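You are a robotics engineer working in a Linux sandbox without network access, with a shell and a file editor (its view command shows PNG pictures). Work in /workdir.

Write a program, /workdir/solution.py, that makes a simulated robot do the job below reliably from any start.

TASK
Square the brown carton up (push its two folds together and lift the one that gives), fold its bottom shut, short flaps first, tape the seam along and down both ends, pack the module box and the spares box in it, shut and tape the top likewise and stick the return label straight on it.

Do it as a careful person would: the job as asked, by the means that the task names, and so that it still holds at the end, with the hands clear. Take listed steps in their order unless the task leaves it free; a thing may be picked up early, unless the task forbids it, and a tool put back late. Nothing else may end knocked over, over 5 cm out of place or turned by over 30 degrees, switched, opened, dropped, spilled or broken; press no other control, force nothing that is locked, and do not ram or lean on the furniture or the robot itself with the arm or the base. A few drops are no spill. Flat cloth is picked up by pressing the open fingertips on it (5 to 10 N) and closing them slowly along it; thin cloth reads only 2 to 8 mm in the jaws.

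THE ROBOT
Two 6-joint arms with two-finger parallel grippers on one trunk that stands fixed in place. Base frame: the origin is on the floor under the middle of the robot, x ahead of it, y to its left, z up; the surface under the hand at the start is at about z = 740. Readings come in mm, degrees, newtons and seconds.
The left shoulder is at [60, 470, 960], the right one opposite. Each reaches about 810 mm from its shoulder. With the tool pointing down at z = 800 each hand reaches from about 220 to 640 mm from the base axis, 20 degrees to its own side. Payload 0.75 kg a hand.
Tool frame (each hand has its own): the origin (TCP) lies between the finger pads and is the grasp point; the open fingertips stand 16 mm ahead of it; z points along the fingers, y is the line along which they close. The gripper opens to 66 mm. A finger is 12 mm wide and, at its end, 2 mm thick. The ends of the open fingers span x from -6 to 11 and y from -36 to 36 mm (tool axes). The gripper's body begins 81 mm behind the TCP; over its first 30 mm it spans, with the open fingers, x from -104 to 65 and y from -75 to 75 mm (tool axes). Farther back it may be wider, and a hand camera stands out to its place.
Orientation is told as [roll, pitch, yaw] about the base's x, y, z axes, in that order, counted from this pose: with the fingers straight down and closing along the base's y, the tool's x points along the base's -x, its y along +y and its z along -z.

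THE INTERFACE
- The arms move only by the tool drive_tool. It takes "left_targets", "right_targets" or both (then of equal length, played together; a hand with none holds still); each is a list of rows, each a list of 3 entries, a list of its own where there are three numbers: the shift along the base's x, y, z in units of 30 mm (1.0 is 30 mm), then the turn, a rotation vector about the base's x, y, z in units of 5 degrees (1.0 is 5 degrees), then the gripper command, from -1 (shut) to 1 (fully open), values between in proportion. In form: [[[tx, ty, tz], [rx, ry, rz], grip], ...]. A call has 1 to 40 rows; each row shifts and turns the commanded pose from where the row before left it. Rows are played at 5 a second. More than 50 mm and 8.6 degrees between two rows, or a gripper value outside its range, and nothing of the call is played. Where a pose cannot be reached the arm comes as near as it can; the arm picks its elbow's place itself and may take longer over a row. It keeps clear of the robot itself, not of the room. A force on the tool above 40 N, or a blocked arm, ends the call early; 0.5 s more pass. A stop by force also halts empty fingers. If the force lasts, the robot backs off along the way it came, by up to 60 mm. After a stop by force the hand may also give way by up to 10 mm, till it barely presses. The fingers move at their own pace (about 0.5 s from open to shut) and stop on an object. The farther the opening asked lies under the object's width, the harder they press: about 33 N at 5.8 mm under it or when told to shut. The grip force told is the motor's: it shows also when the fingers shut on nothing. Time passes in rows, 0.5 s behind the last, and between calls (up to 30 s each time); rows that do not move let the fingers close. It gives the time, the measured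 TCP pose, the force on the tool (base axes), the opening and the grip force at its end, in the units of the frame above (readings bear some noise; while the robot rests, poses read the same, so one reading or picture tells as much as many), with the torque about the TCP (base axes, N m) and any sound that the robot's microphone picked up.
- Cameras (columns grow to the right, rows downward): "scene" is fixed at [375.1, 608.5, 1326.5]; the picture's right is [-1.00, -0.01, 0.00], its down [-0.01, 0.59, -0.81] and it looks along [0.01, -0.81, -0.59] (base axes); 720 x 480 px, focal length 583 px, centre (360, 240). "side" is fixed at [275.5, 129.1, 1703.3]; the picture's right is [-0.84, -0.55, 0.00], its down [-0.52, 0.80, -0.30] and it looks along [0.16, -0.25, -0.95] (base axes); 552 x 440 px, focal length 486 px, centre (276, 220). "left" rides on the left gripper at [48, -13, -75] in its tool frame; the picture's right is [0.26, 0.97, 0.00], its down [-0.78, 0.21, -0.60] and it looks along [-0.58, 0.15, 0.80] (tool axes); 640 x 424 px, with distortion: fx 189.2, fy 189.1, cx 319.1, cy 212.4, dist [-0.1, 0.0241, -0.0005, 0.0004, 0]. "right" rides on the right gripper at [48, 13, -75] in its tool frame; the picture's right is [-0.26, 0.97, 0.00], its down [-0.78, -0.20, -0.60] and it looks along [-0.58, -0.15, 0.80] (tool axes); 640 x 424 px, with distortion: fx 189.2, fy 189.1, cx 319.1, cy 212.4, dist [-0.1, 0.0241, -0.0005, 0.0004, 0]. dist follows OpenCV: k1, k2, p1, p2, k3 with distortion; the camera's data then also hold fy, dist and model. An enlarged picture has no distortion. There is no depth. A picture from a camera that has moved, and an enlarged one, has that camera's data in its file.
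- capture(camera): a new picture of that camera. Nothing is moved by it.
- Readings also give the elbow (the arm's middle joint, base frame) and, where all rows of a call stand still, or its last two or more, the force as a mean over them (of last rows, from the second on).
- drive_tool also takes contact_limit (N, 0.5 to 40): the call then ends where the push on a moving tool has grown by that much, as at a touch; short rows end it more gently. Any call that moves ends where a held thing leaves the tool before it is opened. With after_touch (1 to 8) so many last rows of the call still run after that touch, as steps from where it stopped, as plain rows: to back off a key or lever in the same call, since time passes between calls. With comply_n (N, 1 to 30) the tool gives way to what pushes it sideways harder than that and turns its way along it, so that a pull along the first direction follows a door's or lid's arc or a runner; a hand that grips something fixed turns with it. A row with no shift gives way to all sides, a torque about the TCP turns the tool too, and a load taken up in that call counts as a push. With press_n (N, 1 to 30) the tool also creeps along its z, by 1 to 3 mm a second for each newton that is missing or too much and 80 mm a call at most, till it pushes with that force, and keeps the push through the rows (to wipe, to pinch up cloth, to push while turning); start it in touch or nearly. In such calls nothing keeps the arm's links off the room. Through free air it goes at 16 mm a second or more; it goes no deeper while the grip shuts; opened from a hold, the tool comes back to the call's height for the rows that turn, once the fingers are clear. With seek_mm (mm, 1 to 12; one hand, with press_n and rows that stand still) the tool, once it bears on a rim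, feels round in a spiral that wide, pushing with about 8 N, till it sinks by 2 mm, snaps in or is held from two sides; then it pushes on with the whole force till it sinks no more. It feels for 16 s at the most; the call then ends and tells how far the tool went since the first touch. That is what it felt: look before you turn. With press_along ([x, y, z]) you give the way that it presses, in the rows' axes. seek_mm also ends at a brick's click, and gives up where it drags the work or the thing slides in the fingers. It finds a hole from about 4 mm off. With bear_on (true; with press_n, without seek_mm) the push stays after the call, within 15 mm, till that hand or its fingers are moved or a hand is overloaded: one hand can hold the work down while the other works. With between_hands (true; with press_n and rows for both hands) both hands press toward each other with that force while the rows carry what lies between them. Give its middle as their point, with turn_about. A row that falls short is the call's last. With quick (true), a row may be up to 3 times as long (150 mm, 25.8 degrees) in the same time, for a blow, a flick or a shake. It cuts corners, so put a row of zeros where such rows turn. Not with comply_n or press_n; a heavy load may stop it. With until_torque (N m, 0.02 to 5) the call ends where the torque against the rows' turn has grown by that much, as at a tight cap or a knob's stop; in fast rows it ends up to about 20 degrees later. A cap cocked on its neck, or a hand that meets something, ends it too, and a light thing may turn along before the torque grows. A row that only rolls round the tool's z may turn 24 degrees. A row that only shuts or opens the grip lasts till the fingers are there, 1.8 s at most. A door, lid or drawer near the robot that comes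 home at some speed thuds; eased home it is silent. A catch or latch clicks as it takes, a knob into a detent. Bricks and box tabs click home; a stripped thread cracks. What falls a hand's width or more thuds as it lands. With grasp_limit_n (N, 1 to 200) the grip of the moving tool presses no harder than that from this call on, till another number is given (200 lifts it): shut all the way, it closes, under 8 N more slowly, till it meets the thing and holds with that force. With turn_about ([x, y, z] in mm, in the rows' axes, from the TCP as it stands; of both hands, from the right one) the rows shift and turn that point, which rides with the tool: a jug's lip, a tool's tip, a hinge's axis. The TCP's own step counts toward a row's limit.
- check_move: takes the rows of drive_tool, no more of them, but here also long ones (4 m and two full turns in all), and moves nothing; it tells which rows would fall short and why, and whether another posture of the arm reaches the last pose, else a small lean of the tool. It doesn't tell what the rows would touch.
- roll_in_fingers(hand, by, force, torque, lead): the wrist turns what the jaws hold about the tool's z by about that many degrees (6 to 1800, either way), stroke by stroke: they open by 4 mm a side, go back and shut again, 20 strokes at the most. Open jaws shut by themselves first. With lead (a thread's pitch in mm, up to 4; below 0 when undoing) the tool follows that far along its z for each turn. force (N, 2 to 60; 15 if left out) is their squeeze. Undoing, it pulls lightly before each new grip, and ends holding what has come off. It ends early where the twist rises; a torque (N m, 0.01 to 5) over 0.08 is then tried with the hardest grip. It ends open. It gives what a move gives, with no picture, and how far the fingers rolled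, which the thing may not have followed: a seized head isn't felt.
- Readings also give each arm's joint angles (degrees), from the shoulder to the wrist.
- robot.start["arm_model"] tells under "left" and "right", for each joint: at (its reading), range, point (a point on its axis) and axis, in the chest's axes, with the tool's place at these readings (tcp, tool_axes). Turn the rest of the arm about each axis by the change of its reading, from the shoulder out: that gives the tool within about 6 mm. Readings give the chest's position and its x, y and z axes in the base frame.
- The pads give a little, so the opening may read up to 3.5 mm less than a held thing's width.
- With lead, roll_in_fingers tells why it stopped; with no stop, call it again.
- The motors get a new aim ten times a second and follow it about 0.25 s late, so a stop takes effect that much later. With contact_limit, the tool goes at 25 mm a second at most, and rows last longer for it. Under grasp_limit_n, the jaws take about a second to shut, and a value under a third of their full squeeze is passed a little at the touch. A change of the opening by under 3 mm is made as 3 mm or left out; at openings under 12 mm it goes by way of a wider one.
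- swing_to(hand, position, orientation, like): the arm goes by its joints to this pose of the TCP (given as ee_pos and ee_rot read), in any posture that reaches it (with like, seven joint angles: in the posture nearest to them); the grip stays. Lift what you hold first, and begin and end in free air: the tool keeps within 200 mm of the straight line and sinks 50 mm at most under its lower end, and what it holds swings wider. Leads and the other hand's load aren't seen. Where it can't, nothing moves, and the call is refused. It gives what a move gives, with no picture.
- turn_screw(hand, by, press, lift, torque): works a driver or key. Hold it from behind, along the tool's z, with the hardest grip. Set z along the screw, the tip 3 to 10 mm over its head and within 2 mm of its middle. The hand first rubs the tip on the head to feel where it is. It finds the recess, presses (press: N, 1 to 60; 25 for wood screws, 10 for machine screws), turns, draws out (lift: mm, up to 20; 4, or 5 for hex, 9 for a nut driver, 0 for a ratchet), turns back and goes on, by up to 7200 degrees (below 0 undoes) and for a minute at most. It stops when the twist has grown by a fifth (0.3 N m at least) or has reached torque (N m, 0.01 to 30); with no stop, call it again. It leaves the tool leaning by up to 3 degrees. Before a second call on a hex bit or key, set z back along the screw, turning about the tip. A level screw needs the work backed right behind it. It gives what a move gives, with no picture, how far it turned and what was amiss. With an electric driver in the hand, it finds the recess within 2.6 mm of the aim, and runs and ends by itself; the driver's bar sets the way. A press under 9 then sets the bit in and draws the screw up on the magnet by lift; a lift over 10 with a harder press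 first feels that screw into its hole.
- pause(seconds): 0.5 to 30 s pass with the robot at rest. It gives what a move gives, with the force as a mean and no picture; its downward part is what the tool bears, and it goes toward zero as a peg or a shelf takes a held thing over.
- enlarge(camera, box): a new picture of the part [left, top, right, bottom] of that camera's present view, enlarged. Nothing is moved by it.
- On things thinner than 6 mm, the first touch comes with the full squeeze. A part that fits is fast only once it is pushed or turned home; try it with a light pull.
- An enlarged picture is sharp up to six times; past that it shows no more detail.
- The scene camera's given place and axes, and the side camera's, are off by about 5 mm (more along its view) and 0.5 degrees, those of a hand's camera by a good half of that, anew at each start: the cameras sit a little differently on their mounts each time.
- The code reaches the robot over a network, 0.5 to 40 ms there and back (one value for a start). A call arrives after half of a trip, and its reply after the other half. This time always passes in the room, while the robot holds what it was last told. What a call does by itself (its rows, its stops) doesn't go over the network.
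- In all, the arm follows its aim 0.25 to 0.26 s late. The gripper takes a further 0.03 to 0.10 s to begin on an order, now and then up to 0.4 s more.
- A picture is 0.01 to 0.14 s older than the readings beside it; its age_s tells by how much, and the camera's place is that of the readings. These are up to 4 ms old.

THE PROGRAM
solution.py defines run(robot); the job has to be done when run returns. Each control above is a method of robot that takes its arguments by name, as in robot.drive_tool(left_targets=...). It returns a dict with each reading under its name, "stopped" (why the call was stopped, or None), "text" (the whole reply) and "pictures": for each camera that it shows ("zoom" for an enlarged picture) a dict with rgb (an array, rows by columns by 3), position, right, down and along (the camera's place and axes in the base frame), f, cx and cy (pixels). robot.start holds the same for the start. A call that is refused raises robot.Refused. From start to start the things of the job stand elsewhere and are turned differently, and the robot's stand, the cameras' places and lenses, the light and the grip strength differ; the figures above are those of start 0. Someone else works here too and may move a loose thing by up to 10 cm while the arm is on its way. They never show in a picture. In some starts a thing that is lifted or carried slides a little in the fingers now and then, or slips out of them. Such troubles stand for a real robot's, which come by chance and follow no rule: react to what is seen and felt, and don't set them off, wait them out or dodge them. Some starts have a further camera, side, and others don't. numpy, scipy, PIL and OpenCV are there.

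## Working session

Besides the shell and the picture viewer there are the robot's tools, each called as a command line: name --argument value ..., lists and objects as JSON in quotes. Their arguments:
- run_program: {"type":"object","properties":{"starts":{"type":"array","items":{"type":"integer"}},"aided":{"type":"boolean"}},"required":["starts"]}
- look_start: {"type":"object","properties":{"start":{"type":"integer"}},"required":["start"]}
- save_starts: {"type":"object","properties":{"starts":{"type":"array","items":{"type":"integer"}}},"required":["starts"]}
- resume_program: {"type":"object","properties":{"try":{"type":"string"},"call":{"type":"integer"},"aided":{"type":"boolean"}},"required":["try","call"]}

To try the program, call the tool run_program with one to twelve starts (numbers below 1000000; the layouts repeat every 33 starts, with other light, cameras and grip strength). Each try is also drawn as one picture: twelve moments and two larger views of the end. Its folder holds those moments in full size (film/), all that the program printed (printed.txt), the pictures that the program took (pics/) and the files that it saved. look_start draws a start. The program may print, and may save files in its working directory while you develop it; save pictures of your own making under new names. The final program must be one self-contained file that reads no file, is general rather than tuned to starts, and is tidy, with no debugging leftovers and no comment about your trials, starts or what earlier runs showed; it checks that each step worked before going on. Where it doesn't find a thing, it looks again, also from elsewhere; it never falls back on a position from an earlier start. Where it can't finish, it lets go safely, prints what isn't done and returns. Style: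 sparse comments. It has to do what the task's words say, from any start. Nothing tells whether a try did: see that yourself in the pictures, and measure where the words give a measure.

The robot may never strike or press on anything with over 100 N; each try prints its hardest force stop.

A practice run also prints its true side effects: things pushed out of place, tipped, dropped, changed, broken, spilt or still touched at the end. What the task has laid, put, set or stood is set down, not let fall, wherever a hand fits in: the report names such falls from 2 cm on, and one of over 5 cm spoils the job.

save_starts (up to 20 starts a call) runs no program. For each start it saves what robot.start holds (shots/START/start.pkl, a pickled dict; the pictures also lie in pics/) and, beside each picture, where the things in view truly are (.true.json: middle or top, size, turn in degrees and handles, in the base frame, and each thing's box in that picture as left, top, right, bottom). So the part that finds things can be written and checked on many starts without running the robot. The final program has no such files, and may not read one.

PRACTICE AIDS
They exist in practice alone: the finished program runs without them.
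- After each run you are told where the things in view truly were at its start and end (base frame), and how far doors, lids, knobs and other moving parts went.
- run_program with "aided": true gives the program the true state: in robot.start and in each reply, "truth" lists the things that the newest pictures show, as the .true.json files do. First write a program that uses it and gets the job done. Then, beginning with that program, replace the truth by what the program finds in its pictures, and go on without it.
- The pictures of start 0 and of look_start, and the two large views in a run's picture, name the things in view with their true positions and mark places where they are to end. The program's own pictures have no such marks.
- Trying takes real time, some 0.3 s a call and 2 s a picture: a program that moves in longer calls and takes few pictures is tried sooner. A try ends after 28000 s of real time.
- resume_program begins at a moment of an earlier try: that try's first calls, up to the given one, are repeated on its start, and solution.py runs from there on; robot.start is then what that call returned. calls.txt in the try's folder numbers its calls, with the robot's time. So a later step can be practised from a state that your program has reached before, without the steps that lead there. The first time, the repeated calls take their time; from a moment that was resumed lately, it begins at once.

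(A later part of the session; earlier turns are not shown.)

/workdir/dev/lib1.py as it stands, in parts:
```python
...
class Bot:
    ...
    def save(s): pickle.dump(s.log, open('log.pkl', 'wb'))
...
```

View /tmp/o.png

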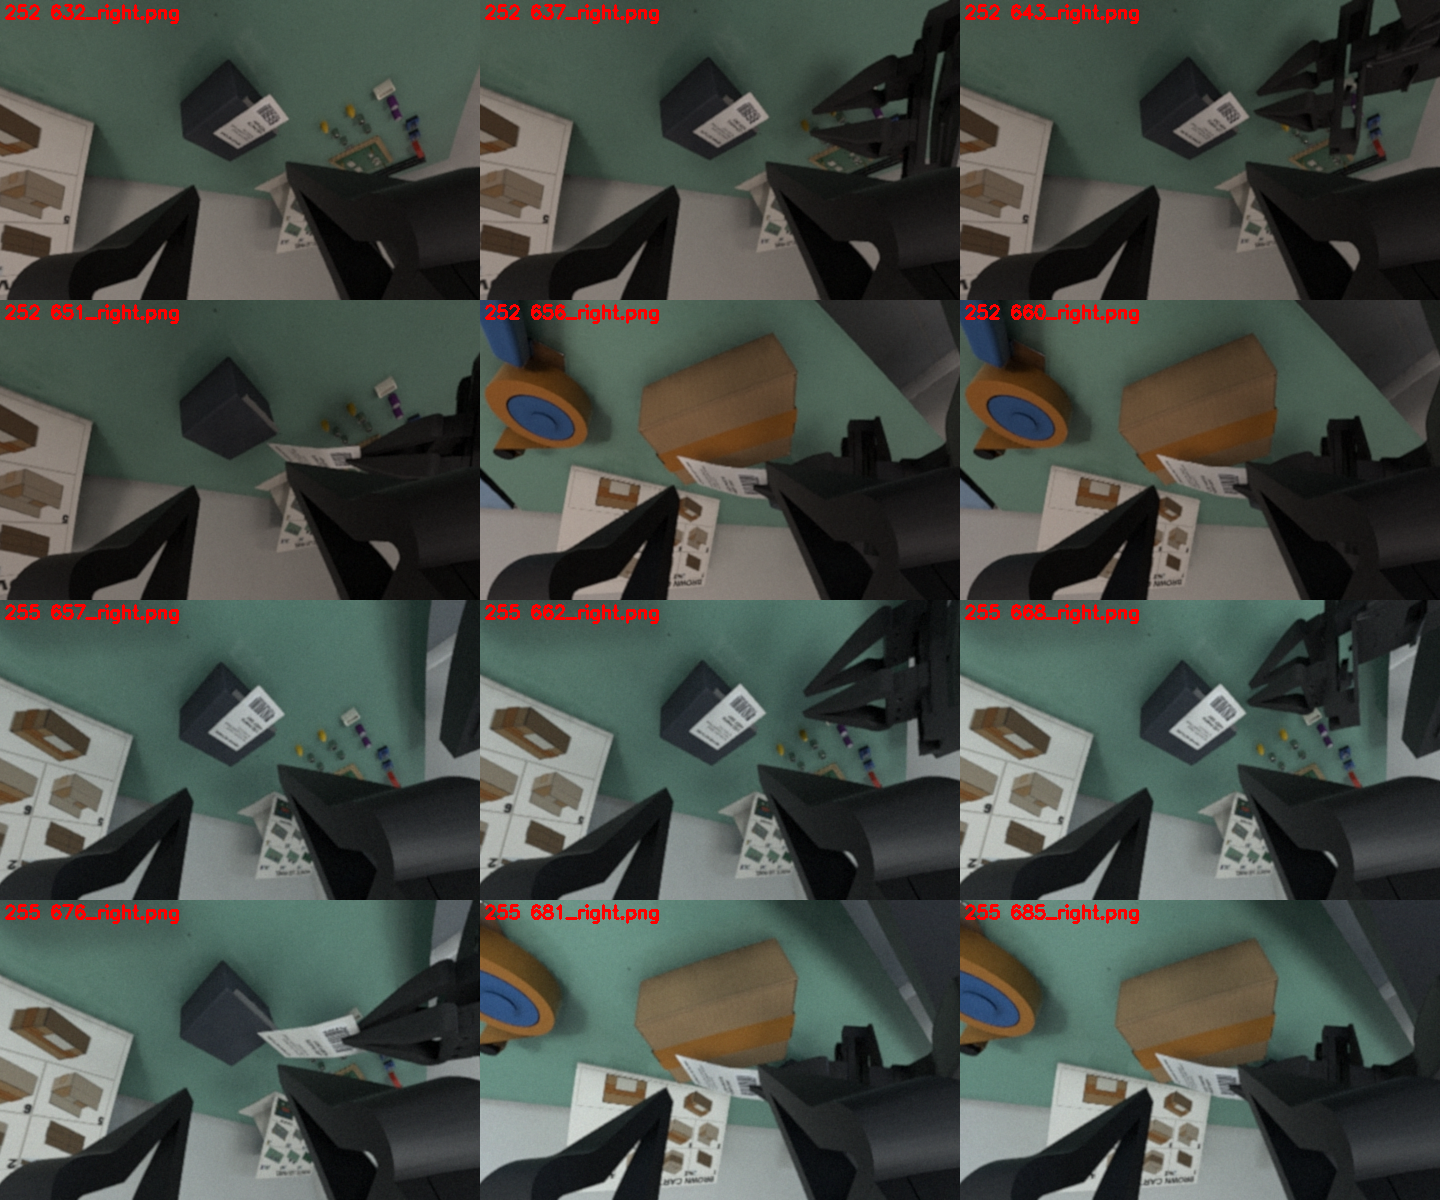

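```bash
cd /workdir; python3 - <<'P'
import glob, numpy as np, cv2
from PIL import Image
rows=[]
for s in (252,255):
    fs = sorted(glob.glob(f'runs/160_start{s}/pics/*_right.png'), key=lambda f: int(f.split('/')[-1].split('_')[0]))[-11:-8]
    t=[]
    for f in fs:
        im=np.ascontiguousarray(np.array(Image.open(f).convert('RGB'))[:300,80:560]); cv2.putText(im,f'{s} '+f.split('/')[-1],(4,18),0,0.6,(255,0,0),2); t.append(im)
    rows += [np.hstack(t[:3])]
Image.fromarray(np.vstack(rows)).save('/tmp/o.png')
P
```

```text
(no output)
```

View /tmp/o.png

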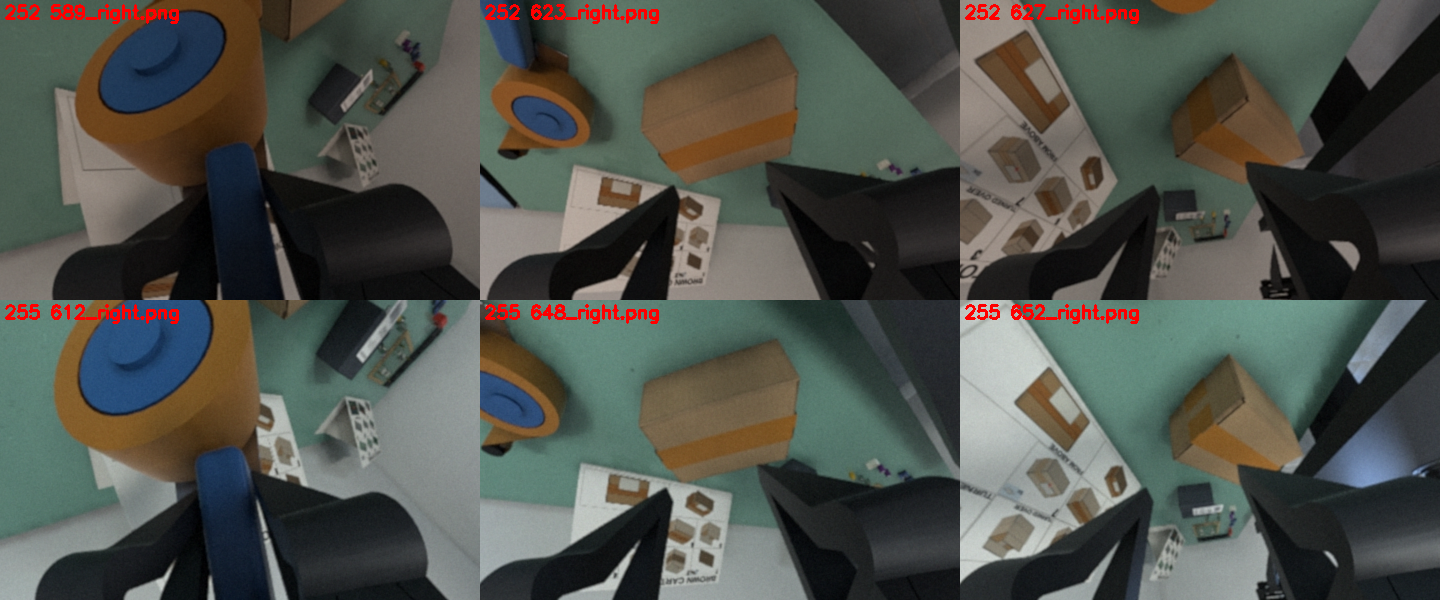

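run_program --starts '[257,258,259,260,261,263,264,265,266,267,268,279]'

```text
start 257: the program ran to its end; ended at 1247 s after 683 calls; force stops 0; side effects: none; picture: runs/161_start257/film.png
truly, at the start (base frame, mm): brown carton middle [537.0, -128.0, 742.0], turned -123.0 degrees; module box middle [358.0, 41.0, 755.0], turned -117.0 degrees; brown carton inside top [502.0, -105.0, 813.0], turned -123.0 degrees; spares box middle [475.0, 100.0, 756.0], turned -109.0 degrees; return label middle [589.0, 100.0, 815.0], turned -88.0 degrees; brown carton back bottom flap middle [390.0, -200.0, 751.0], turned to 0.0 degrees (shut 90.0, open 0.0); brown carton right bottom flap middle [377.0, -227.0, 744.0], turned to -0.0 degrees (shut 90.0, open 0.0); brown carton back wall middle [461.0, -245.0, 751.0], turned to 178.0 degrees (shut 90.0, open 0.0); power socket middle [425.0, 310.0, 749.0], turned 3.0 degrees; brown carton right wall middle [444.0, -271.0, 744.0], turned to 2.0 degrees (shut 90.0, open 0.0); guide pin middle [490.0, 310.0, 753.0], turned -87.0 degrees; brown carton front bottom flap middle [467.0, -82.0, 742.0], turned to 0.0 degrees (shut 90.0, open 0.0); capacitor middle [420.0, 365.0, 753.0], turned -95.0 degrees; brown carton left bottom flap middle [486.0, -59.0, 748.0], turned to 0.0 degrees (shut 90.0, open 0.0); brown carton back top flap middle [531.0, -291.0, 751.0], turned to 0.0 degrees (shut 90.0, open 0.0); guide pin middle [550.0, 310.0, 753.0], turned -95.0 degrees
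truly, at the end (base frame, mm): brown carton middle [476.0, -122.0, 790.0], turned -47.0 degrees; module box middle [420.0, -172.0, 762.0], turned -48.0 degrees; brown carton inside top [424.0, -171.0, 748.0], turned -47.0 degrees; spares box middle [421.0, -173.0, 793.0], turned -47.0 degrees; return label middle [399.0, -187.0, 840.0], turned -137.0 degrees; brown carton left top flap middle [377.0, -121.0, 834.0], turned to 89.9 degrees (shut 90.0, open 0.0); brown carton back top flap middle [395.0, -193.0, 838.0], turned to 90.2 degrees (shut 90.0, open 0.0); brown carton front top flap middle [450.0, -146.0, 838.0], turned to 90.2 degrees (shut 90.0, open 0.0); brown carton left wall middle [353.0, -95.0, 790.0], turned to 91.4 degrees (shut 90.0, open 0.0); brown carton back wall middle [369.0, -217.0, 790.0], turned to 88.6 degrees (shut 90.0, open 0.0); brown carton right top flap middle [468.0, -217.0, 834.0], turned to 89.9 degrees (shut 90.0, open 0.0); brown carton left bottom flap middle [377.0, -121.0, 745.0], turned to 89.7 degrees (shut 90.0, open 0.0); brown carton right wall middle [492.0, -244.0, 790.0], turned to 91.4 degrees (shut 90.0, open 0.0); brown carton back bottom flap middle [395.0, -193.0, 742.0], turned to 90.0 degrees (shut 90.0, open 0.0); brown carton front bottom flap middle [450.0, -146.0, 742.0], turned to 90.0 degrees (shut 90.0, open 0.0); label feeder middle [622.0, 101.0, 777.0], turned -88.0 degrees
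truly, parts that move: brown carton back bottom flap turns from 90 (shut) to 0 (open) degrees: 0 at the start, -0.7 to 90.4 on the way, 90 at the end; brown carton right bottom flap turns from 90 (shut) to 0 (open) degrees: -0 at the start, -0 to 108 on the way, 89.7 at the end; brown carton back wall turns from 90 (shut) to 0 (open) degrees: 178 at the start, 45 to 178 on the way, 88.6 at the end; brown carton right wall turns from 90 (shut) to 0 (open) degrees: 2 at the start, 2 to 135 on the way, 91.4 at the end; brown carton front bottom flap turns from 90 (shut) to 0 (open) degrees: 0 at the start, 0 to 90.4 on the way, 90 at the end; brown carton left bottom flap turns from 90 (shut) to 0 (open) degrees: 0 at the start, 0 to 109.2 on the way, 89.7 at the end; brown carton back top flap turns from 90 (shut) to 0 (open) degrees: 0 at the start, -57.9 to 90.4 on the way, 90.2 at the end; brown carton right top flap turns from 90 (shut) to 0 (open) degrees: -0 at the start, -0 to 106 on the way, 89.9 at the end

start 258: the program ran to its end; ended at 1196 s after 643 calls; force stops 0; side effects: none; picture: runs/161_start258/film.png
truly, at the start (base frame, mm): brown carton middle [441.0, -144.0, 742.0], turned -88.0 degrees; module box middle [327.0, 28.0, 755.0], turned 8.0 degrees; brown carton inside top [399.0, -145.0, 813.0], turned -88.0 degrees; spares box middle [320.0, 146.0, 756.0], turned 29.0 degrees; return label middle [486.0, 153.0, 815.0], turned -98.0 degrees; brown carton back bottom flap middle [362.0, -286.0, 751.0], turned to 0.0 degrees (shut 90.0, open 0.0); brown carton front bottom flap middle [357.0, -147.0, 742.0], turned to 0.0 degrees (shut 90.0, open 0.0); brown carton left bottom flap middle [360.0, -116.0,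 748.0], turned to 0.0 degrees (shut 90.0, open 0.0); brown carton back wall middle [445.0, -284.0, 751.0], turned to 178.0 degrees (shut 90.0, open 0.0); brown carton right bottom flap middle [366.0, -316.0, 744.0], turned to -0.0 degrees (shut 90.0, open 0.0); brown carton left wall middle [440.0, -114.0, 748.0], turned to 2.0 degrees (shut 90.0, open 0.0); brown carton right wall middle [446.0, -314.0, 744.0], turned to 2.0 degrees (shut 90.0, open 0.0); brown carton back top flap middle [529.0, -281.0, 751.0], turned to 0.0 degrees (shut 90.0, open 0.0); brown carton left top flap middle [520.0, -112.0, 748.0], turned to 0.0 degrees (shut 90.0, open 0.0); brown carton front top flap middle [525.0, -142.0, 742.0], turned to 0.0 degrees (shut 90.0, open 0.0); brown carton right top flap middle [526.0, -312.0, 744.0], turned to -0.0 degrees (shut 90.0, open 0.0)
truly, at the end (base frame, mm): brown carton middle [433.0, -124.0, 790.0], turned -47.0 degrees; module box middle [382.0, -170.0, 762.0], turned -47.0 degrees; brown carton inside top [381.0, -173.0, 748.0], turned -47.0 degrees; spares box middle [382.0, -170.0, 793.0], turned -47.0 degrees; return label middle [351.0, -193.0, 840.0], turned -138.0 degrees; brown carton left top flap middle [335.0, -124.0, 834.0], turned to 89.9 degrees (shut 90.0, open 0.0); brown carton back top flap middle [354.0, -197.0, 838.0], turned to 90.2 degrees (shut 90.0, open 0.0); brown carton front top flap middle [407.0, -148.0, 838.0], turned to 90.2 degrees (shut 90.0, open 0.0); brown carton left wall middle [311.0, -98.0, 790.0], turned to 90.3 degrees (shut 90.0, open 0.0); brown carton back wall middle [328.0, -221.0, 790.0], turned to 89.7 degrees (shut 90.0, open 0.0); brown carton right top flap middle [426.0, -221.0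, 834.0], turned to 89.9 degrees (shut 90.0, open 0.0); brown carton left bottom flap middle [335.0, -124.0, 745.0], turned to 89.7 degrees (shut 90.0, open 0.0); brown carton right wall middle [450.0, -247.0, 790.0], turned to 90.3 degrees (shut 90.0, open 0.0); brown carton back bottom flap middle [354.0, -197.0, 742.0], turned to 90.0 degrees (shut 90.0, open 0.0); brown carton front bottom flap middle [407.0, -148.0, 742.0], turned to 90.0 degrees (shut 90.0, open 0.0); brown carton right bottom flap middle [426.0, -221.0, 745.0], turned to 89.7 degrees (shut 90.0, open 0.0)
truly, parts that move: brown carton back bottom flap turns from 90 (shut) to 0 (open) degrees: 0 at the start, 0 to 90.4 on the way, 90 at the end; brown carton front bottom flap turns from 90 (shut) to 0 (open) degrees: 0 at the start, 0 to 90.4 on the way, 90 at the end; brown carton left bottom flap turns from 90 (shut) to 0 (open) degrees: 0 at the start, 0 to 109.1 on the way, 89.7 at the end; brown carton back wall turns from 90 (shut) to 0 (open) degrees: 178 at the start, 45 to 178 on the way, 89.7 at the end; brown carton right bottom flap turns from 90 (shut) to 0 (open) degrees: -0 at the start, -0 to 106.1 on the way, 89.7 at the end; brown carton left wall turns from 90 (shut) to 0 (open) degrees: 2 at the start, 2 to 135 on the way, 90.3 at the end; brown carton right wall turns from 90 (shut) to 0 (open) degrees: 2 at the start, 2 to 135 on the way, 90.3 at the end; brown carton back top flap turns from 90 (shut) to 0 (open) degrees: 0 at the start, -58.8 to 90.4 on the way, 90.2 at the end

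start 259: the program ran to its end; ended at 1522 s after 840 calls; force stops 0; side effects: none; picture: runs/161_start259/film.png
truly, at the start (base frame, mm): brown carton middle [359.0, -160.0, 742.0], turned -90.0 degrees; module box middle [288.0, 29.0, 755.0], turned 1.0 degrees; brown carton inside top [317.0, -160.0, 813.0], turned -90.0 degrees; spares box middle [296.0, 159.0, 756.0], turned -97.0 degrees; return label middle [446.0, 105.0, 815.0], turned -68.0 degrees; brown carton back top flap middle [442.0, -301.0, 751.0], turned to 0.0 degrees (shut 90.0, open 0.0); brown carton back wall middle [358.0, -300.0, 751.0], turned to 178.0 degrees (shut 90.0, open 0.0); brown carton back bottom flap middle [274.0, -300.0, 751.0], turned to 0.0 degrees (shut 90.0, open 0.0); brown carton front top flap middle [443.0, -161.0, 742.0], turned to 0.0 degrees (shut 90.0, open 0.0); brown carton left top flap middle [439.0, -131.0, 748.0], turned to 0.0 degrees (shut 90.0, open 0.0); brown carton left wall middle [359.0, -130.0, 748.0], turned to 2.0 degrees (shut 90.0, open 0.0); brown carton front bottom flap middle [275.0, -160.0, 742.0], turned to 0.0 degrees (shut 90.0, open 0.0); brown carton left bottom flap middle [279.0, -130.0, 748.0], turned to 0.0 degrees (shut 90.0, open 0.0); label feeder middle [477.0, 117.0, 777.0], turned -68.0 degrees; blue tape gun middle [513.0, -564.0, 769.0], turned 6.0 degrees; leaflet middle [729.0, -167.0, 873.0], turned -96.0 degrees
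truly, at the end (base frame, mm): brown carton middle [429.0, -123.0, 790.0], turned -48.0 degrees; module box middle [376.0, -171.0, 762.0], turned -49.0 degrees; brown carton inside top [376.0, -171.0, 748.0], turned -48.0 degrees; spares box middle [371.0, -168.0, 793.0], turned -47.0 degrees; return label middle [349.0, -190.0, 840.0], turned -137.0 degrees; brown carton left top flap middle [331.0, -122.0, 834.0], turned to 89.9 degrees (shut 90.0, open 0.0); brown carton back top flap middle [348.0, -194.0, 838.0], turned to 90.3 degrees (shut 90.0, open 0.0); brown carton front top flap middle [403.0, -147.0, 838.0], turned to 90.2 degrees (shut 90.0, open 0.0); brown carton left wall middle [307.0, -95.0, 790.0], turned to 90.6 degrees (shut 90.0, open 0.0); brown carton back wall middle [322.0, -218.0, 790.0], turned to 89.4 degrees (shut 90.0, open 0.0); brown carton right top flap middle [420.0, -219.0, 834.0], turned to 89.9 degrees (shut 90.0, open 0.0); brown carton left bottom flap middle [331.0, -122.0, 745.0], turned to 89.7 degrees (shut 90.0, open 0.0); brown carton back bottom flap middle [348.0, -194.0, 742.0], turned to 90.0 degrees (shut 90.0, open 0.0); brown carton front bottom flap middle [403.0, -147.0, 742.0], turned to 90.0 degrees (shut 90.0, open 0.0); label feeder middle [477.0, 117.0, 777.0], turned -68.0 degrees; power socket middle [325.0, 310.0, 749.0], turned 3.0 degrees
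truly, parts that move: brown carton back top flap turns from 90 (shut) to 0 (open) degrees: 0 at the start, -60 to 90.4 on the way, 90.3 at the end; brown carton back wall turns from 90 (shut) to 0 (open) degrees: 178 at the start, 45 to 178 on the way, 89.4 at the end; brown carton back bottom flap turns from 90 (shut) to 0 (open) degrees: 0 at the start, -0.6 to 90.4 on the way, 90 at the end; brown carton front top flap turns from 90 (shut) to 0 (open) degrees: 0 at the start, -57.3 to 90.4 on the way, 90.2 at the end; brown carton left top flap turns from 90 (shut) to 0 (open) degrees: 0 at the start, -1.5 to 103.2 on the way, 89.9 at the end; brown carton left wall turns from 90 (shut) to 0 (open) degrees: 2 at the start, 2 to 135 on the way, 90.6 at the end; brown carton front bottom flap turns from 90 (shut) to 0 (open) degrees: 0 at the start, 0 to 90.4 on the way, 90 at the end; brown carton left bottom flap turns from 90 (shut) to 0 (open) degrees: 0 at the start, 0 to 109.5 on the way, 89.7 at the end
Trouble with squaring the carton up: stopped in row 4 (left hand): the held thing left the tool; the commanded pose is now the measured one
Trouble with squaring the carton up: the walls do not stand square
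Trouble with shutting and taping its top: the right arm cannot get there

start 260: the program ran to its end; ended at 1200 s after 659 calls; force stops 0; side effects: none; picture: runs/161_start260/film.png
truly, at the start (base frame, mm): module box middle [320.0, -5.0, 755.0], turned 0.0 degrees; brown carton inside top [338.0, -180.0, 813.0], turned -90.0 degrees; spares box middle [328.0, 150.0, 756.0], turned 167.0 degrees; return label middle [483.0, 50.0, 815.0], turned -90.0 degrees; brown carton back wall middle [380.0, -320.0, 751.0], turned to 178.0 degrees (shut 90.0, open 0.0); brown carton back bottom flap middle [296.0, -320.0, 751.0], turned to 0.0 degrees (shut 90.0, open 0.0); brown carton front bottom flap middle [296.0, -180.0, 742.0], turned to 0.0 degrees (shut 90.0, open 0.0); brown carton left bottom flap middle [300.0, -150.0, 748.0], turned to 0.0 degrees (shut 90.0, open 0.0); brown carton left wall middle [380.0, -150.0, 748.0], turned to 2.0 degrees (shut 90.0, open 0.0); brown carton right bottom flap middle [300.0, -350.0, 744.0], turned to -0.0 degrees (shut 90.0, open 0.0); brown carton right wall middle [380.0, -350.0, 744.0], turned to 2.0 degrees (shut 90.0, open 0.0); brown carton back top flap middle [464.0, -320.0, 751.0], turned to 0.0 degrees (shut 90.0, open 0.0); brown carton left top flap middle [460.0, -150.0, 748.0], turned to 0.0 degrees (shut 90.0, open 0.0); brown carton front top flap middle [464.0, -180.0, 742.0], turned to 0.0 degrees (shut 90.0, open 0.0); brown carton right top flap middle [460.0, -350.0, 744.0], turned to -0.0 degrees (shut 90.0, open 0.0); label feeder middle [516.0, 50.0, 777.0], turned -90.0 degrees
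truly, at the end (base frame, mm): brown carton middle [428.0, -116.0, 790.0], turned -47.0 degrees; module box middle [373.0, -164.0, 762.0], turned -48.0 degrees; brown carton inside top [375.0, -165.0, 748.0], turned -47.0 degrees; spares box middle [372.0, -163.0, 793.0], turned 133.0 degrees; return label middle [347.0, -185.0, 840.0], turned -136.0 degrees; brown carton left top flap middle [329.0, -116.0, 834.0], turned to 89.9 degrees (shut 90.0, open 0.0); brown carton back top flap middle [347.0, -188.0, 838.0], turned to 90.2 degrees (shut 90.0, open 0.0); brown carton front top flap middle [402.0, -140.0, 838.0], turned to 90.2 degrees (shut 90.0, open 0.0); brown carton left wall middle [305.0, -89.0, 790.0], turned to 90.7 degrees (shut 90.0, open 0.0); brown carton back wall middle [321.0, -212.0, 790.0], turned to 89.3 degrees (shut 90.0, open 0.0); brown carton right top flap middle [420.0, -212.0, 834.0], turned to 89.9 degrees (shut 90.0, open 0.0); brown carton left bottom flap middle [329.0, -116.0, 745.0], turned to 89.7 degrees (shut 90.0, open 0.0); brown carton right wall middle [444.0, -239.0, 790.0], turned to 90.7 degrees (shut 90.0, open 0.0); brown carton back bottom flap middle [347.0, -188.0, 742.0], turned to 90.0 degrees (shut 90.0, open 0.0); brown carton front bottom flap middle [402.0, -140.0, 742.0], turned to 90.0 degrees (shut 90.0, open 0.0); brown carton right bottom flap middle [420.0, -212.0, 745.0], turned to 89.7 degrees (shut 90.0, open 0.0)
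truly, parts that move: brown carton back wall turns from 90 (shut) to 0 (open) degrees: 178 at the start, 45 to 178 on the way, 89.3 at the end; brown carton back bottom flap turns from 90 (shut) to 0 (open) degrees: 0 at the start, 0 to 90.4 on the way, 90 at the end; brown carton front bottom flap turns from 90 (shut) to 0 (open) degrees: 0 at the start, -0.1 to 90.4 on the way, 90 at the end; brown carton left bottom flap turns from 90 (shut) to 0 (open) degrees: 0 at the start, 0 to 109.1 on the way, 89.7 at the end; brown carton left wall turns from 90 (shut) to 0 (open) degrees: 2 at the start, 2 to 135 on the way, 90.7 at the end; brown carton right bottom flap turns from 90 (shut) to 0 (open) degrees: -0 at the start, -0 to 107 on the way, 89.7 at the end; brown carton right wall turns from 90 (shut) to 0 (open) degrees: 2 at the start, 2 to 135 on the way, 90.7 at the end; brown carton back top flap turns from 90 (shut) to 0 (open) degrees: 0 at the start, -59.7 to 90.4 on the way, 90.2 at the end
Trouble with squaring the carton up: the module box has moved

start 261: the program ran to its end; ended at 1118 s after 579 calls; force stops 0; side effects: none; picture: runs/161_start261/film.png
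truly, at the start (base frame, mm): brown carton middle [378.0, -121.0, 742.0], turned -83.0 degrees; module box middle [338.0, 84.0, 755.0], turned 156.0 degrees; brown carton inside top [336.0, -126.0, 813.0], turned -83.0 degrees; spares box middle [326.0, 211.0, 756.0], turned -77.0 degrees; return label middle [562.0, 155.0, 815.0], turned -88.0 degrees; brown carton left wall middle [374.0, -91.0, 748.0], turned to 2.0 degrees (shut 90.0, open 0.0); brown carton left top flap middle [453.0, -81.0, 748.0], turned to 0.0 degrees (shut 90.0, open 0.0); brown carton front top flap middle [461.0, -111.0, 742.0], turned to 0.0 degrees (shut 90.0, open 0.0); brown carton back wall middle [395.0, -260.0, 751.0], turned to 178.0 degrees (shut 90.0, open 0.0); brown carton left bottom flap middle [295.0, -101.0, 748.0], turned to 0.0 degrees (shut 90.0, open 0.0); brown carton front bottom flap middle [294.0, -132.0, 742.0], turned to 0.0 degrees (shut 90.0, open 0.0); brown carton back top flap middle [478.0, -250.0, 751.0], turned to 0.0 degrees (shut 90.0, open 0.0); brown carton back bottom flap middle [312.0, -270.0, 751.0], turned to 0.0 degrees (shut 90.0, open 0.0); blue tape gun middle [493.0, -420.0, 769.0], turned 22.0 degrees; label feeder middle [595.0, 156.0, 777.0], turned -88.0 degrees; power socket middle [375.0, 410.0, 749.0], turned 3.0 degrees
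truly, at the end (base frame, mm): brown carton middle [458.0, -119.0, 790.0], turned -46.0 degrees; module box middle [426.0, 152.0, 766.0], turned 89.0 degrees; brown carton inside top [406.0, -169.0, 748.0], turned -46.0 degrees; spares box middle [326.0, 211.0, 756.0], turned -77.0 degrees; return label middle [562.0, 155.0, 815.0], turned -88.0 degrees; brown carton left top flap middle [334.0, -93.0, 870.0], turned to -0.0 degrees (shut 90.0, open 0.0); brown carton front top flap middle [470.0, -109.0, 870.0], turned to -26.2 degrees (shut 90.0, open 0.0); brown carton left wall middle [334.0, -93.0, 790.0], turned to 92.5 degrees (shut 90.0, open 0.0); brown carton back top flap middle [338.0, -225.0, 870.0], turned to -27.2 degrees (shut 90.0, open 0.0); brown carton left bottom flap middle [358.0, -120.0, 746.0], turned to 89.8 degrees (shut 90.0, open 0.0); power socket middle [375.0, 410.0, 749.0], turned 3.0 degrees; brown carton right top flap middle [474.0, -240.0, 870.0], turned to 0.0 degrees (shut 90.0, open 0.0); guide pin middle [440.0, 410.0, 753.0], turned -87.0 degrees; brown carton front bottom flap middle [433.0, -144.0, 742.0], turned to 90.1 degrees (shut 90.0, open 0.0); brown carton back wall middle [350.0, -214.0, 790.0], turned to 87.5 degrees (shut 90.0, open 0.0); capacitor middle [370.0, 465.0, 753.0], turned -95.0 degrees
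truly, parts that move: brown carton left wall turns from 90 (shut) to 0 (open) degrees: 2 at the start, 2 to 135 on the way, 92.5 at the end; brown carton left top flap turns from 90 (shut) to 0 (open) degrees: 0 at the start, 0 to 0 on the way, -0 at the end; brown carton front top flap turns from 90 (shut) to 0 (open) degrees: 0 at the start, -56.3 to 8.4 on the way, -26.2 at the end; brown carton back wall turns from 90 (shut) to 0 (open) degrees: 178 at the start, 45 to 178 on the way, 87.5 at the end; brown carton left bottom flap turns from 90 (shut) to 0 (open) degrees: 0 at the start, -0.1 to 109.6 on the way, 89.8 at the end; brown carton front bottom flap turns from 90 (shut) to 0 (open) degrees: 0 at the start, -0.1 to 90.4 on the way, 90.1 at the end; brown carton back top flap turns from 90 (shut) to 0 (open) degrees: 0 at the start, -58.5 to 2.5 on the way, -27.2 at the end; brown carton back bottom flap turns from 90 (shut) to 0 (open) degrees: 0 at the start, 0 to 90.4 on the way, 90 at the end
Trouble with packing the module box: stopped in row 8 (left hand): the held thing left the tool; the commanded pose is now the measured one
Trouble with packing the module box: stopped in row 11 (left hand): the held thing left the tool; the commanded pose is now the measured one
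Trouble with packing the module box: the module box is not between the fingers
Trouble with packing the module box: the module box is not between the fingers
Trouble with packing the module box: the module box is not between the fingers
Trouble with packing the module box: the module box is not between the fingers
Trouble with packing the module box: the module box is not between the fingers
Trouble with packing the module box: the module box does not stay in one place
Not done: packing the module box, packing the spares box, shutting and taping its top, peeling the label off, sticking it on, putting the tape gun back

start 263: the program ran to its end; ended at 1275 s after 693 calls; force stops 0; side effects: none; picture: runs/161_start263/film.png
truly, at the start (base frame, mm): module box middle [328.0, -116.0, 755.0], turned 99.0 degrees; brown carton inside top [466.0, -161.0, 813.0], turned -87.0 degrees; spares box middle [350.0, 109.0, 756.0], turned 145.0 degrees; return label middle [525.0, 88.0, 815.0], turned -96.0 degrees; brown carton front bottom flap middle [424.0, -163.0, 742.0], turned to 0.0 degrees (shut 90.0, open 0.0); brown carton left bottom flap middle [426.0, -133.0, 748.0], turned to 0.0 degrees (shut 90.0, open 0.0); brown carton back bottom flap middle [431.0, -303.0, 751.0], turned to 0.0 degrees (shut 90.0, open 0.0); brown carton right bottom flap middle [436.0, -333.0, 744.0], turned to -0.0 degrees (shut 90.0, open 0.0); brown carton left wall middle [506.0, -129.0, 748.0], turned to 2.0 degrees (shut 90.0, open 0.0); label feeder middle [558.0, 85.0, 777.0], turned -96.0 degrees; brown carton back wall middle [515.0, -299.0, 751.0], turned to 178.0 degrees (shut 90.0, open 0.0); power socket middle [375.0, 310.0, 749.0],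 turned 3.0 degrees; guide pin middle [440.0, 310.0, 753.0], turned -87.0 degrees; brown carton left top flap middle [586.0, -125.0, 748.0], turned to 0.0 degrees (shut 90.0, open 0.0); brown carton front top flap middle [591.0, -155.0, 742.0], turned to 0.0 degrees (shut 90.0, open 0.0); guide pin middle [500.0, 310.0, 753.0], turned -95.0 degrees
truly, at the end (base frame, mm): brown carton middle [467.0, -118.0, 790.0], turned -46.0 degrees; module box middle [414.0, -169.0, 762.0], turned -47.0 degrees; brown carton inside top [415.0, -168.0, 748.0], turned -46.0 degrees; spares box middle [413.0, -167.0, 793.0], turned 133.0 degrees; return label middle [392.0, -186.0, 840.0], turned -136.0 degrees; brown carton left top flap middle [367.0, -120.0, 834.0], turned to 89.9 degrees (shut 90.0, open 0.0); brown carton back top flap middle [386.0, -190.0, 838.0], turned to 90.2 degrees (shut 90.0, open 0.0); brown carton front top flap middle [441.0, -143.0, 838.0], turned to 90.2 degrees (shut 90.0, open 0.0); brown carton left wall middle [343.0, -93.0, 790.0], turned to 91.7 degrees (shut 90.0, open 0.0); brown carton back wall middle [361.0, -215.0, 790.0], turned to 88.3 degrees (shut 90.0, open 0.0); brown carton right top flap middle [461.0, -213.0, 834.0], turned to 89.9 degrees (shut 90.0, open 0.0); brown carton left bottom flap middle [367.0, -120.0, 745.0], turned to 89.7 degrees (shut 90.0, open 0.0); brown carton right wall middle [485.0, -240.0, 790.0], turned to 91.7 degrees (shut 90.0, open 0.0); brown carton back bottom flap middle [386.0, -190.0, 742.0], turned to 90.0 degrees (shut 90.0, open 0.0); brown carton front bottom flap middle [441.0, -143.0, 742.0], turned to 90.0 degrees (shut 90.0, open 0.0); label feeder middle [558.0, 85.0, 777.0], turned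 -96.0 degrees
truly, parts that move: brown carton front bottom flap turns from 90 (shut) to 0 (open) degrees: 0 at the start, -1.5 to 90.4 on the way, 90 at the end; brown carton left bottom flap turns from 90 (shut) to 0 (open) degrees: 0 at the start, 0 to 108.6 on the way, 89.7 at the end; brown carton back bottom flap turns from 90 (shut) to 0 (open) degrees: 0 at the start, -1.5 to 90.4 on the way, 90 at the end; brown carton right bottom flap turns from 90 (shut) to 0 (open) degrees: -0 at the start, -0 to 106.5 on the way, 89.7 at the end; brown carton left wall turns from 90 (shut) to 0 (open) degrees: 2 at the start, 2 to 135 on the way, 91.7 at the end; brown carton back wall turns from 90 (shut) to 0 (open) degrees: 178 at the start, 45 to 178 on the way, 88.3 at the end; brown carton left top flap turns from 90 (shut) to 0 (open) degrees: 0 at the start, -0.3 to 94.6 on the way, 89.9 at the end; brown carton front top flap turns from 90 (shut) to 0 (open) degrees: 0 at the start, -57 to 90.4 on the way, 90.2 at the end
Trouble with packing the module box: stopped in row 8 (left hand): the held thing left the tool; the commanded pose is now the measured one

start 264: the program ran to its end; ended at 1491 s after 816 calls; force stops 0; side effects: none; picture: runs/161_start264/film.png
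truly, at the start (base frame, mm): brown carton middle [447.0, -181.0, 742.0], turned -125.0 degrees; module box middle [360.0, -5.0, 755.0], turned -3.0 degrees; brown carton inside top [413.0, -157.0, 813.0], turned -125.0 degrees; spares box middle [361.0, 160.0, 756.0], turned 100.0 degrees; return label middle [484.0, 142.0, 815.0], turned -106.0 degrees; label feeder middle [516.0, 133.0, 777.0], turned -106.0 degrees; brown carton back bottom flap middle [298.0, -247.0, 751.0], turned to 0.0 degrees (shut 90.0, open 0.0); brown carton back wall middle [366.0, -295.0, 751.0], turned to 178.0 degrees (shut 90.0, open 0.0); brown carton front bottom flap middle [379.0, -133.0, 742.0], turned to 0.0 degrees (shut 90.0, open 0.0); brown carton left bottom flap middle [399.0, -110.0, 748.0], turned to 0.0 degrees (shut 90.0, open 0.0); brown carton left wall middle [464.0, -157.0, 748.0], turned to 2.0 degrees (shut 90.0, open 0.0); power socket middle [375.0, 310.0, 749.0], turned 3.0 degrees; guide pin middle [440.0, 310.0, 753.0], turned -87.0 degrees; brown carton back top flap middle [435.0, -344.0, 751.0], turned to 0.0 degrees (shut 90.0, open 0.0); guide pin middle [500.0, 310.0, 753.0], turned -95.0 degrees; brown carton front top flap middle [515.0, -230.0, 742.0], turned to 0.0 degrees (shut 90.0, open 0.0)
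truly, at the end (base frame, mm): brown carton middle [465.0, -120.0, 790.0], turned -47.0 degrees; module box middle [411.0, -165.0, 762.0], turned -48.0 degrees; brown carton inside top [412.0, -169.0, 748.0], turned -47.0 degrees; spares box middle [409.0, -164.0, 793.0], turned 133.0 degrees; return label middle [385.0, -189.0, 840.0], turned -136.0 degrees; brown carton left top flap middle [366.0, -120.0, 834.0], turned to 89.9 degrees (shut 90.0, open 0.0); brown carton back top flap middle [384.0, -192.0, 838.0], turned to 90.3 degrees (shut 90.0, open 0.0); brown carton front top flap middle [438.0, -144.0, 838.0], turned to 90.2 degrees (shut 90.0, open 0.0); brown carton left wall middle [342.0, -93.0, 790.0], turned to 90.6 degrees (shut 90.0, open 0.0); brown carton back wall middle [358.0, -216.0, 790.0], turned to 89.4 degrees (shut 90.0, open 0.0); brown carton right top flap middle [457.0, -216.0, 834.0], turned to 89.9 degrees (shut 90.0, open 0.0); brown carton left bottom flap middle [366.0, -120.0, 745.0], turned to 89.7 degrees (shut 90.0, open 0.0); brown carton back bottom flap middle [384.0, -192.0, 742.0], turned to 90.0 degrees (shut 90.0, open 0.0); brown carton front bottom flap middle [438.0, -144.0, 742.0], turned to 90.0 degrees (shut 90.0, open 0.0); label feeder middle [516.0, 133.0, 777.0], turned -106.0 degrees; blue tape gun middle [439.0, -525.0, 769.0], turned 12.0 degrees
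truly, parts that move: brown carton back bottom flap turns from 90 (shut) to 0 (open) degrees: 0 at the start, 0 to 90.4 on the way, 90 at the end; brown carton back wall turns from 90 (shut) to 0 (open) degrees: 178 at the start, 45 to 178 on the way, 89.4 at the end; brown carton front bottom flap turns from 90 (shut) to 0 (open) degrees: 0 at the start, -0.1 to 90.4 on the way, 90 at the end; brown carton left bottom flap turns from 90 (shut) to 0 (open) degrees: 0 at the start, 0 to 109.9 on the way, 89.7 at the end; brown carton left wall turns from 90 (shut) to 0 (open) degrees: 2 at the start, 2 to 135 on the way, 90.6 at the end; brown carton back top flap turns from 90 (shut) to 0 (open) degrees: 0 at the start, -59.1 to 90.4 on the way, 90.3 at the end; brown carton front top flap turns from 90 (shut) to 0 (open) degrees: 0 at the start, -56.6 to 90.4 on the way, 90.2 at the end; brown carton left top flap turns from 90 (shut) to 0 (open) degrees: 0 at the start, 0 to 109.2 on the way, 89.9 at the end
Trouble with squaring the carton up: the folds do not give
Trouble with squaring the carton up: the walls do not stand square
Trouble with squaring the carton up: the module box has moved

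start 265: the program ran to its end; ended at 1302 s after 699 calls; force stops 1, the hardest at 40 N; side effects: none; picture: runs/161_start265/film.png
truly, at the start (base frame, mm): brown carton middle [426.0, -99.0, 742.0], turned -57.0 degrees; module box middle [409.0, 139.0, 755.0], turned -25.0 degrees; brown carton inside top [390.0, -122.0, 813.0], turned -57.0 degrees; spares box middle [367.0, 277.0, 756.0], turned 149.0 degrees; return label middle [566.0, 150.0, 815.0], turned -96.0 degrees; brown carton left bottom flap middle [342.0, -118.0, 748.0], turned to 0.0 degrees (shut 90.0, open 0.0); brown carton front bottom flap middle [356.0, -145.0, 742.0], turned to 0.0 degrees (shut 90.0, open 0.0); brown carton left wall middle [409.0, -74.0, 748.0], turned to 2.0 degrees (shut 90.0, open 0.0); brown carton left top flap middle [476.0, -30.0, 748.0], turned to 0.0 degrees (shut 90.0, open 0.0); brown carton front top flap middle [496.0, -53.0, 742.0], turned to 0.0 degrees (shut 90.0, open 0.0); label feeder middle [598.0, 147.0, 777.0], turned -96.0 degrees; brown carton back bottom flap middle [432.0, -262.0, 751.0], turned to 0.0 degrees (shut 90.0, open 0.0); power socket middle [425.0, 410.0, 749.0], turned 3.0 degrees; brown carton back wall middle [503.0, -216.0, 751.0], turned to 178.0 degrees (shut 90.0, open 0.0); guide pin middle [490.0, 410.0, 753.0], turned -87.0 degrees; brown carton right bottom flap middle [452.0, -285.0, 744.0], turned to -0.0 degrees (shut 90.0, open 0.0)
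truly, at the end (base frame, mm): brown carton middle [473.0, -122.0, 790.0], turned -47.0 degrees; module box middle [414.0, -173.0, 762.0], turned 132.0 degrees; brown carton inside top [421.0, -172.0, 748.0], turned -47.0 degrees; spares box middle [417.0, -175.0, 793.0], turned 133.0 degrees; return label middle [391.0, -191.0, 840.0], turned -137.0 degrees; brown carton left top flap middle [373.0, -123.0, 834.0], turned to 89.9 degrees (shut 90.0, open 0.0); brown carton back top flap middle [391.0, -194.0, 838.0], turned to 90.2 degrees (shut 90.0, open 0.0); brown carton front top flap middle [447.0, -147.0, 838.0], turned to 90.2 degrees (shut 90.0, open 0.0); brown carton left wall middle [349.0, -97.0, 790.0], turned to 91.6 degrees (shut 90.0, open 0.0); brown carton back wall middle [365.0, -218.0, 790.0], turned to 88.4 degrees (shut 90.0, open 0.0); brown carton right top flap middle [465.0, -218.0, 834.0], turned to 89.9 degrees (shut 90.0, open 0.0); brown carton left bottom flap middle [373.0, -123.0, 745.0], turned to 89.7 degrees (shut 90.0, open 0.0); brown carton right wall middle [489.0, -244.0, 790.0], turned to 91.6 degrees (shut 90.0, open 0.0); brown carton back bottom flap middle [391.0, -194.0, 742.0], turned to 90.0 degrees (shut 90.0, open 0.0); brown carton front bottom flap middle [447.0, -147.0, 742.0], turned to 90.0 degrees (shut 90.0, open 0.0); blue tape gun middle [486.0, -460.0, 769.0], turned 5.0 degrees
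truly, parts that move: brown carton left bottom flap turns from 90 (shut) to 0 (open) degrees: 0 at the start, 0 to 107.2 on the way, 89.7 at the end; brown carton front bottom flap turns from 90 (shut) to 0 (open) degrees: 0 at the start, -0.4 to 90.4 on the way, 90 at the end; brown carton left wall turns from 90 (shut) to 0 (open) degrees: 2 at the start, 2 to 135 on the way, 91.6 at the end; brown carton left top flap turns from 90 (shut) to 0 (open) degrees: 0 at the start, -1 to 107 on the way, 89.9 at the end; brown carton front top flap turns from 90 (shut) to 0 (open) degrees: 0 at the start, -57.1 to 90.4 on the way, 90.2 at the end; brown carton back bottom flap turns from 90 (shut) to 0 (open) degrees: 0 at the start, -0.3 to 90.4 on the way, 90 at the end; brown carton back wall turns from 90 (shut) to 0 (open) degrees: 178 at the start, 45 to 178 on the way, 88.4 at the end; brown carton right bottom flap turns from 90 (shut) to 0 (open) degrees: -0 at the start, -0 to 108.2 on the way, 89.7 at the end
Trouble with shutting and taping its top: stopped in row 4 (left hand): the force on the tool passed its limit at 40 N (the readings are from after the stop); the commanded pose is now the measured one

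start 266: the program ran to its end; ended at 1172 s after 649 calls; force stops 0; side effects: none; picture: runs/161_start266/film.png
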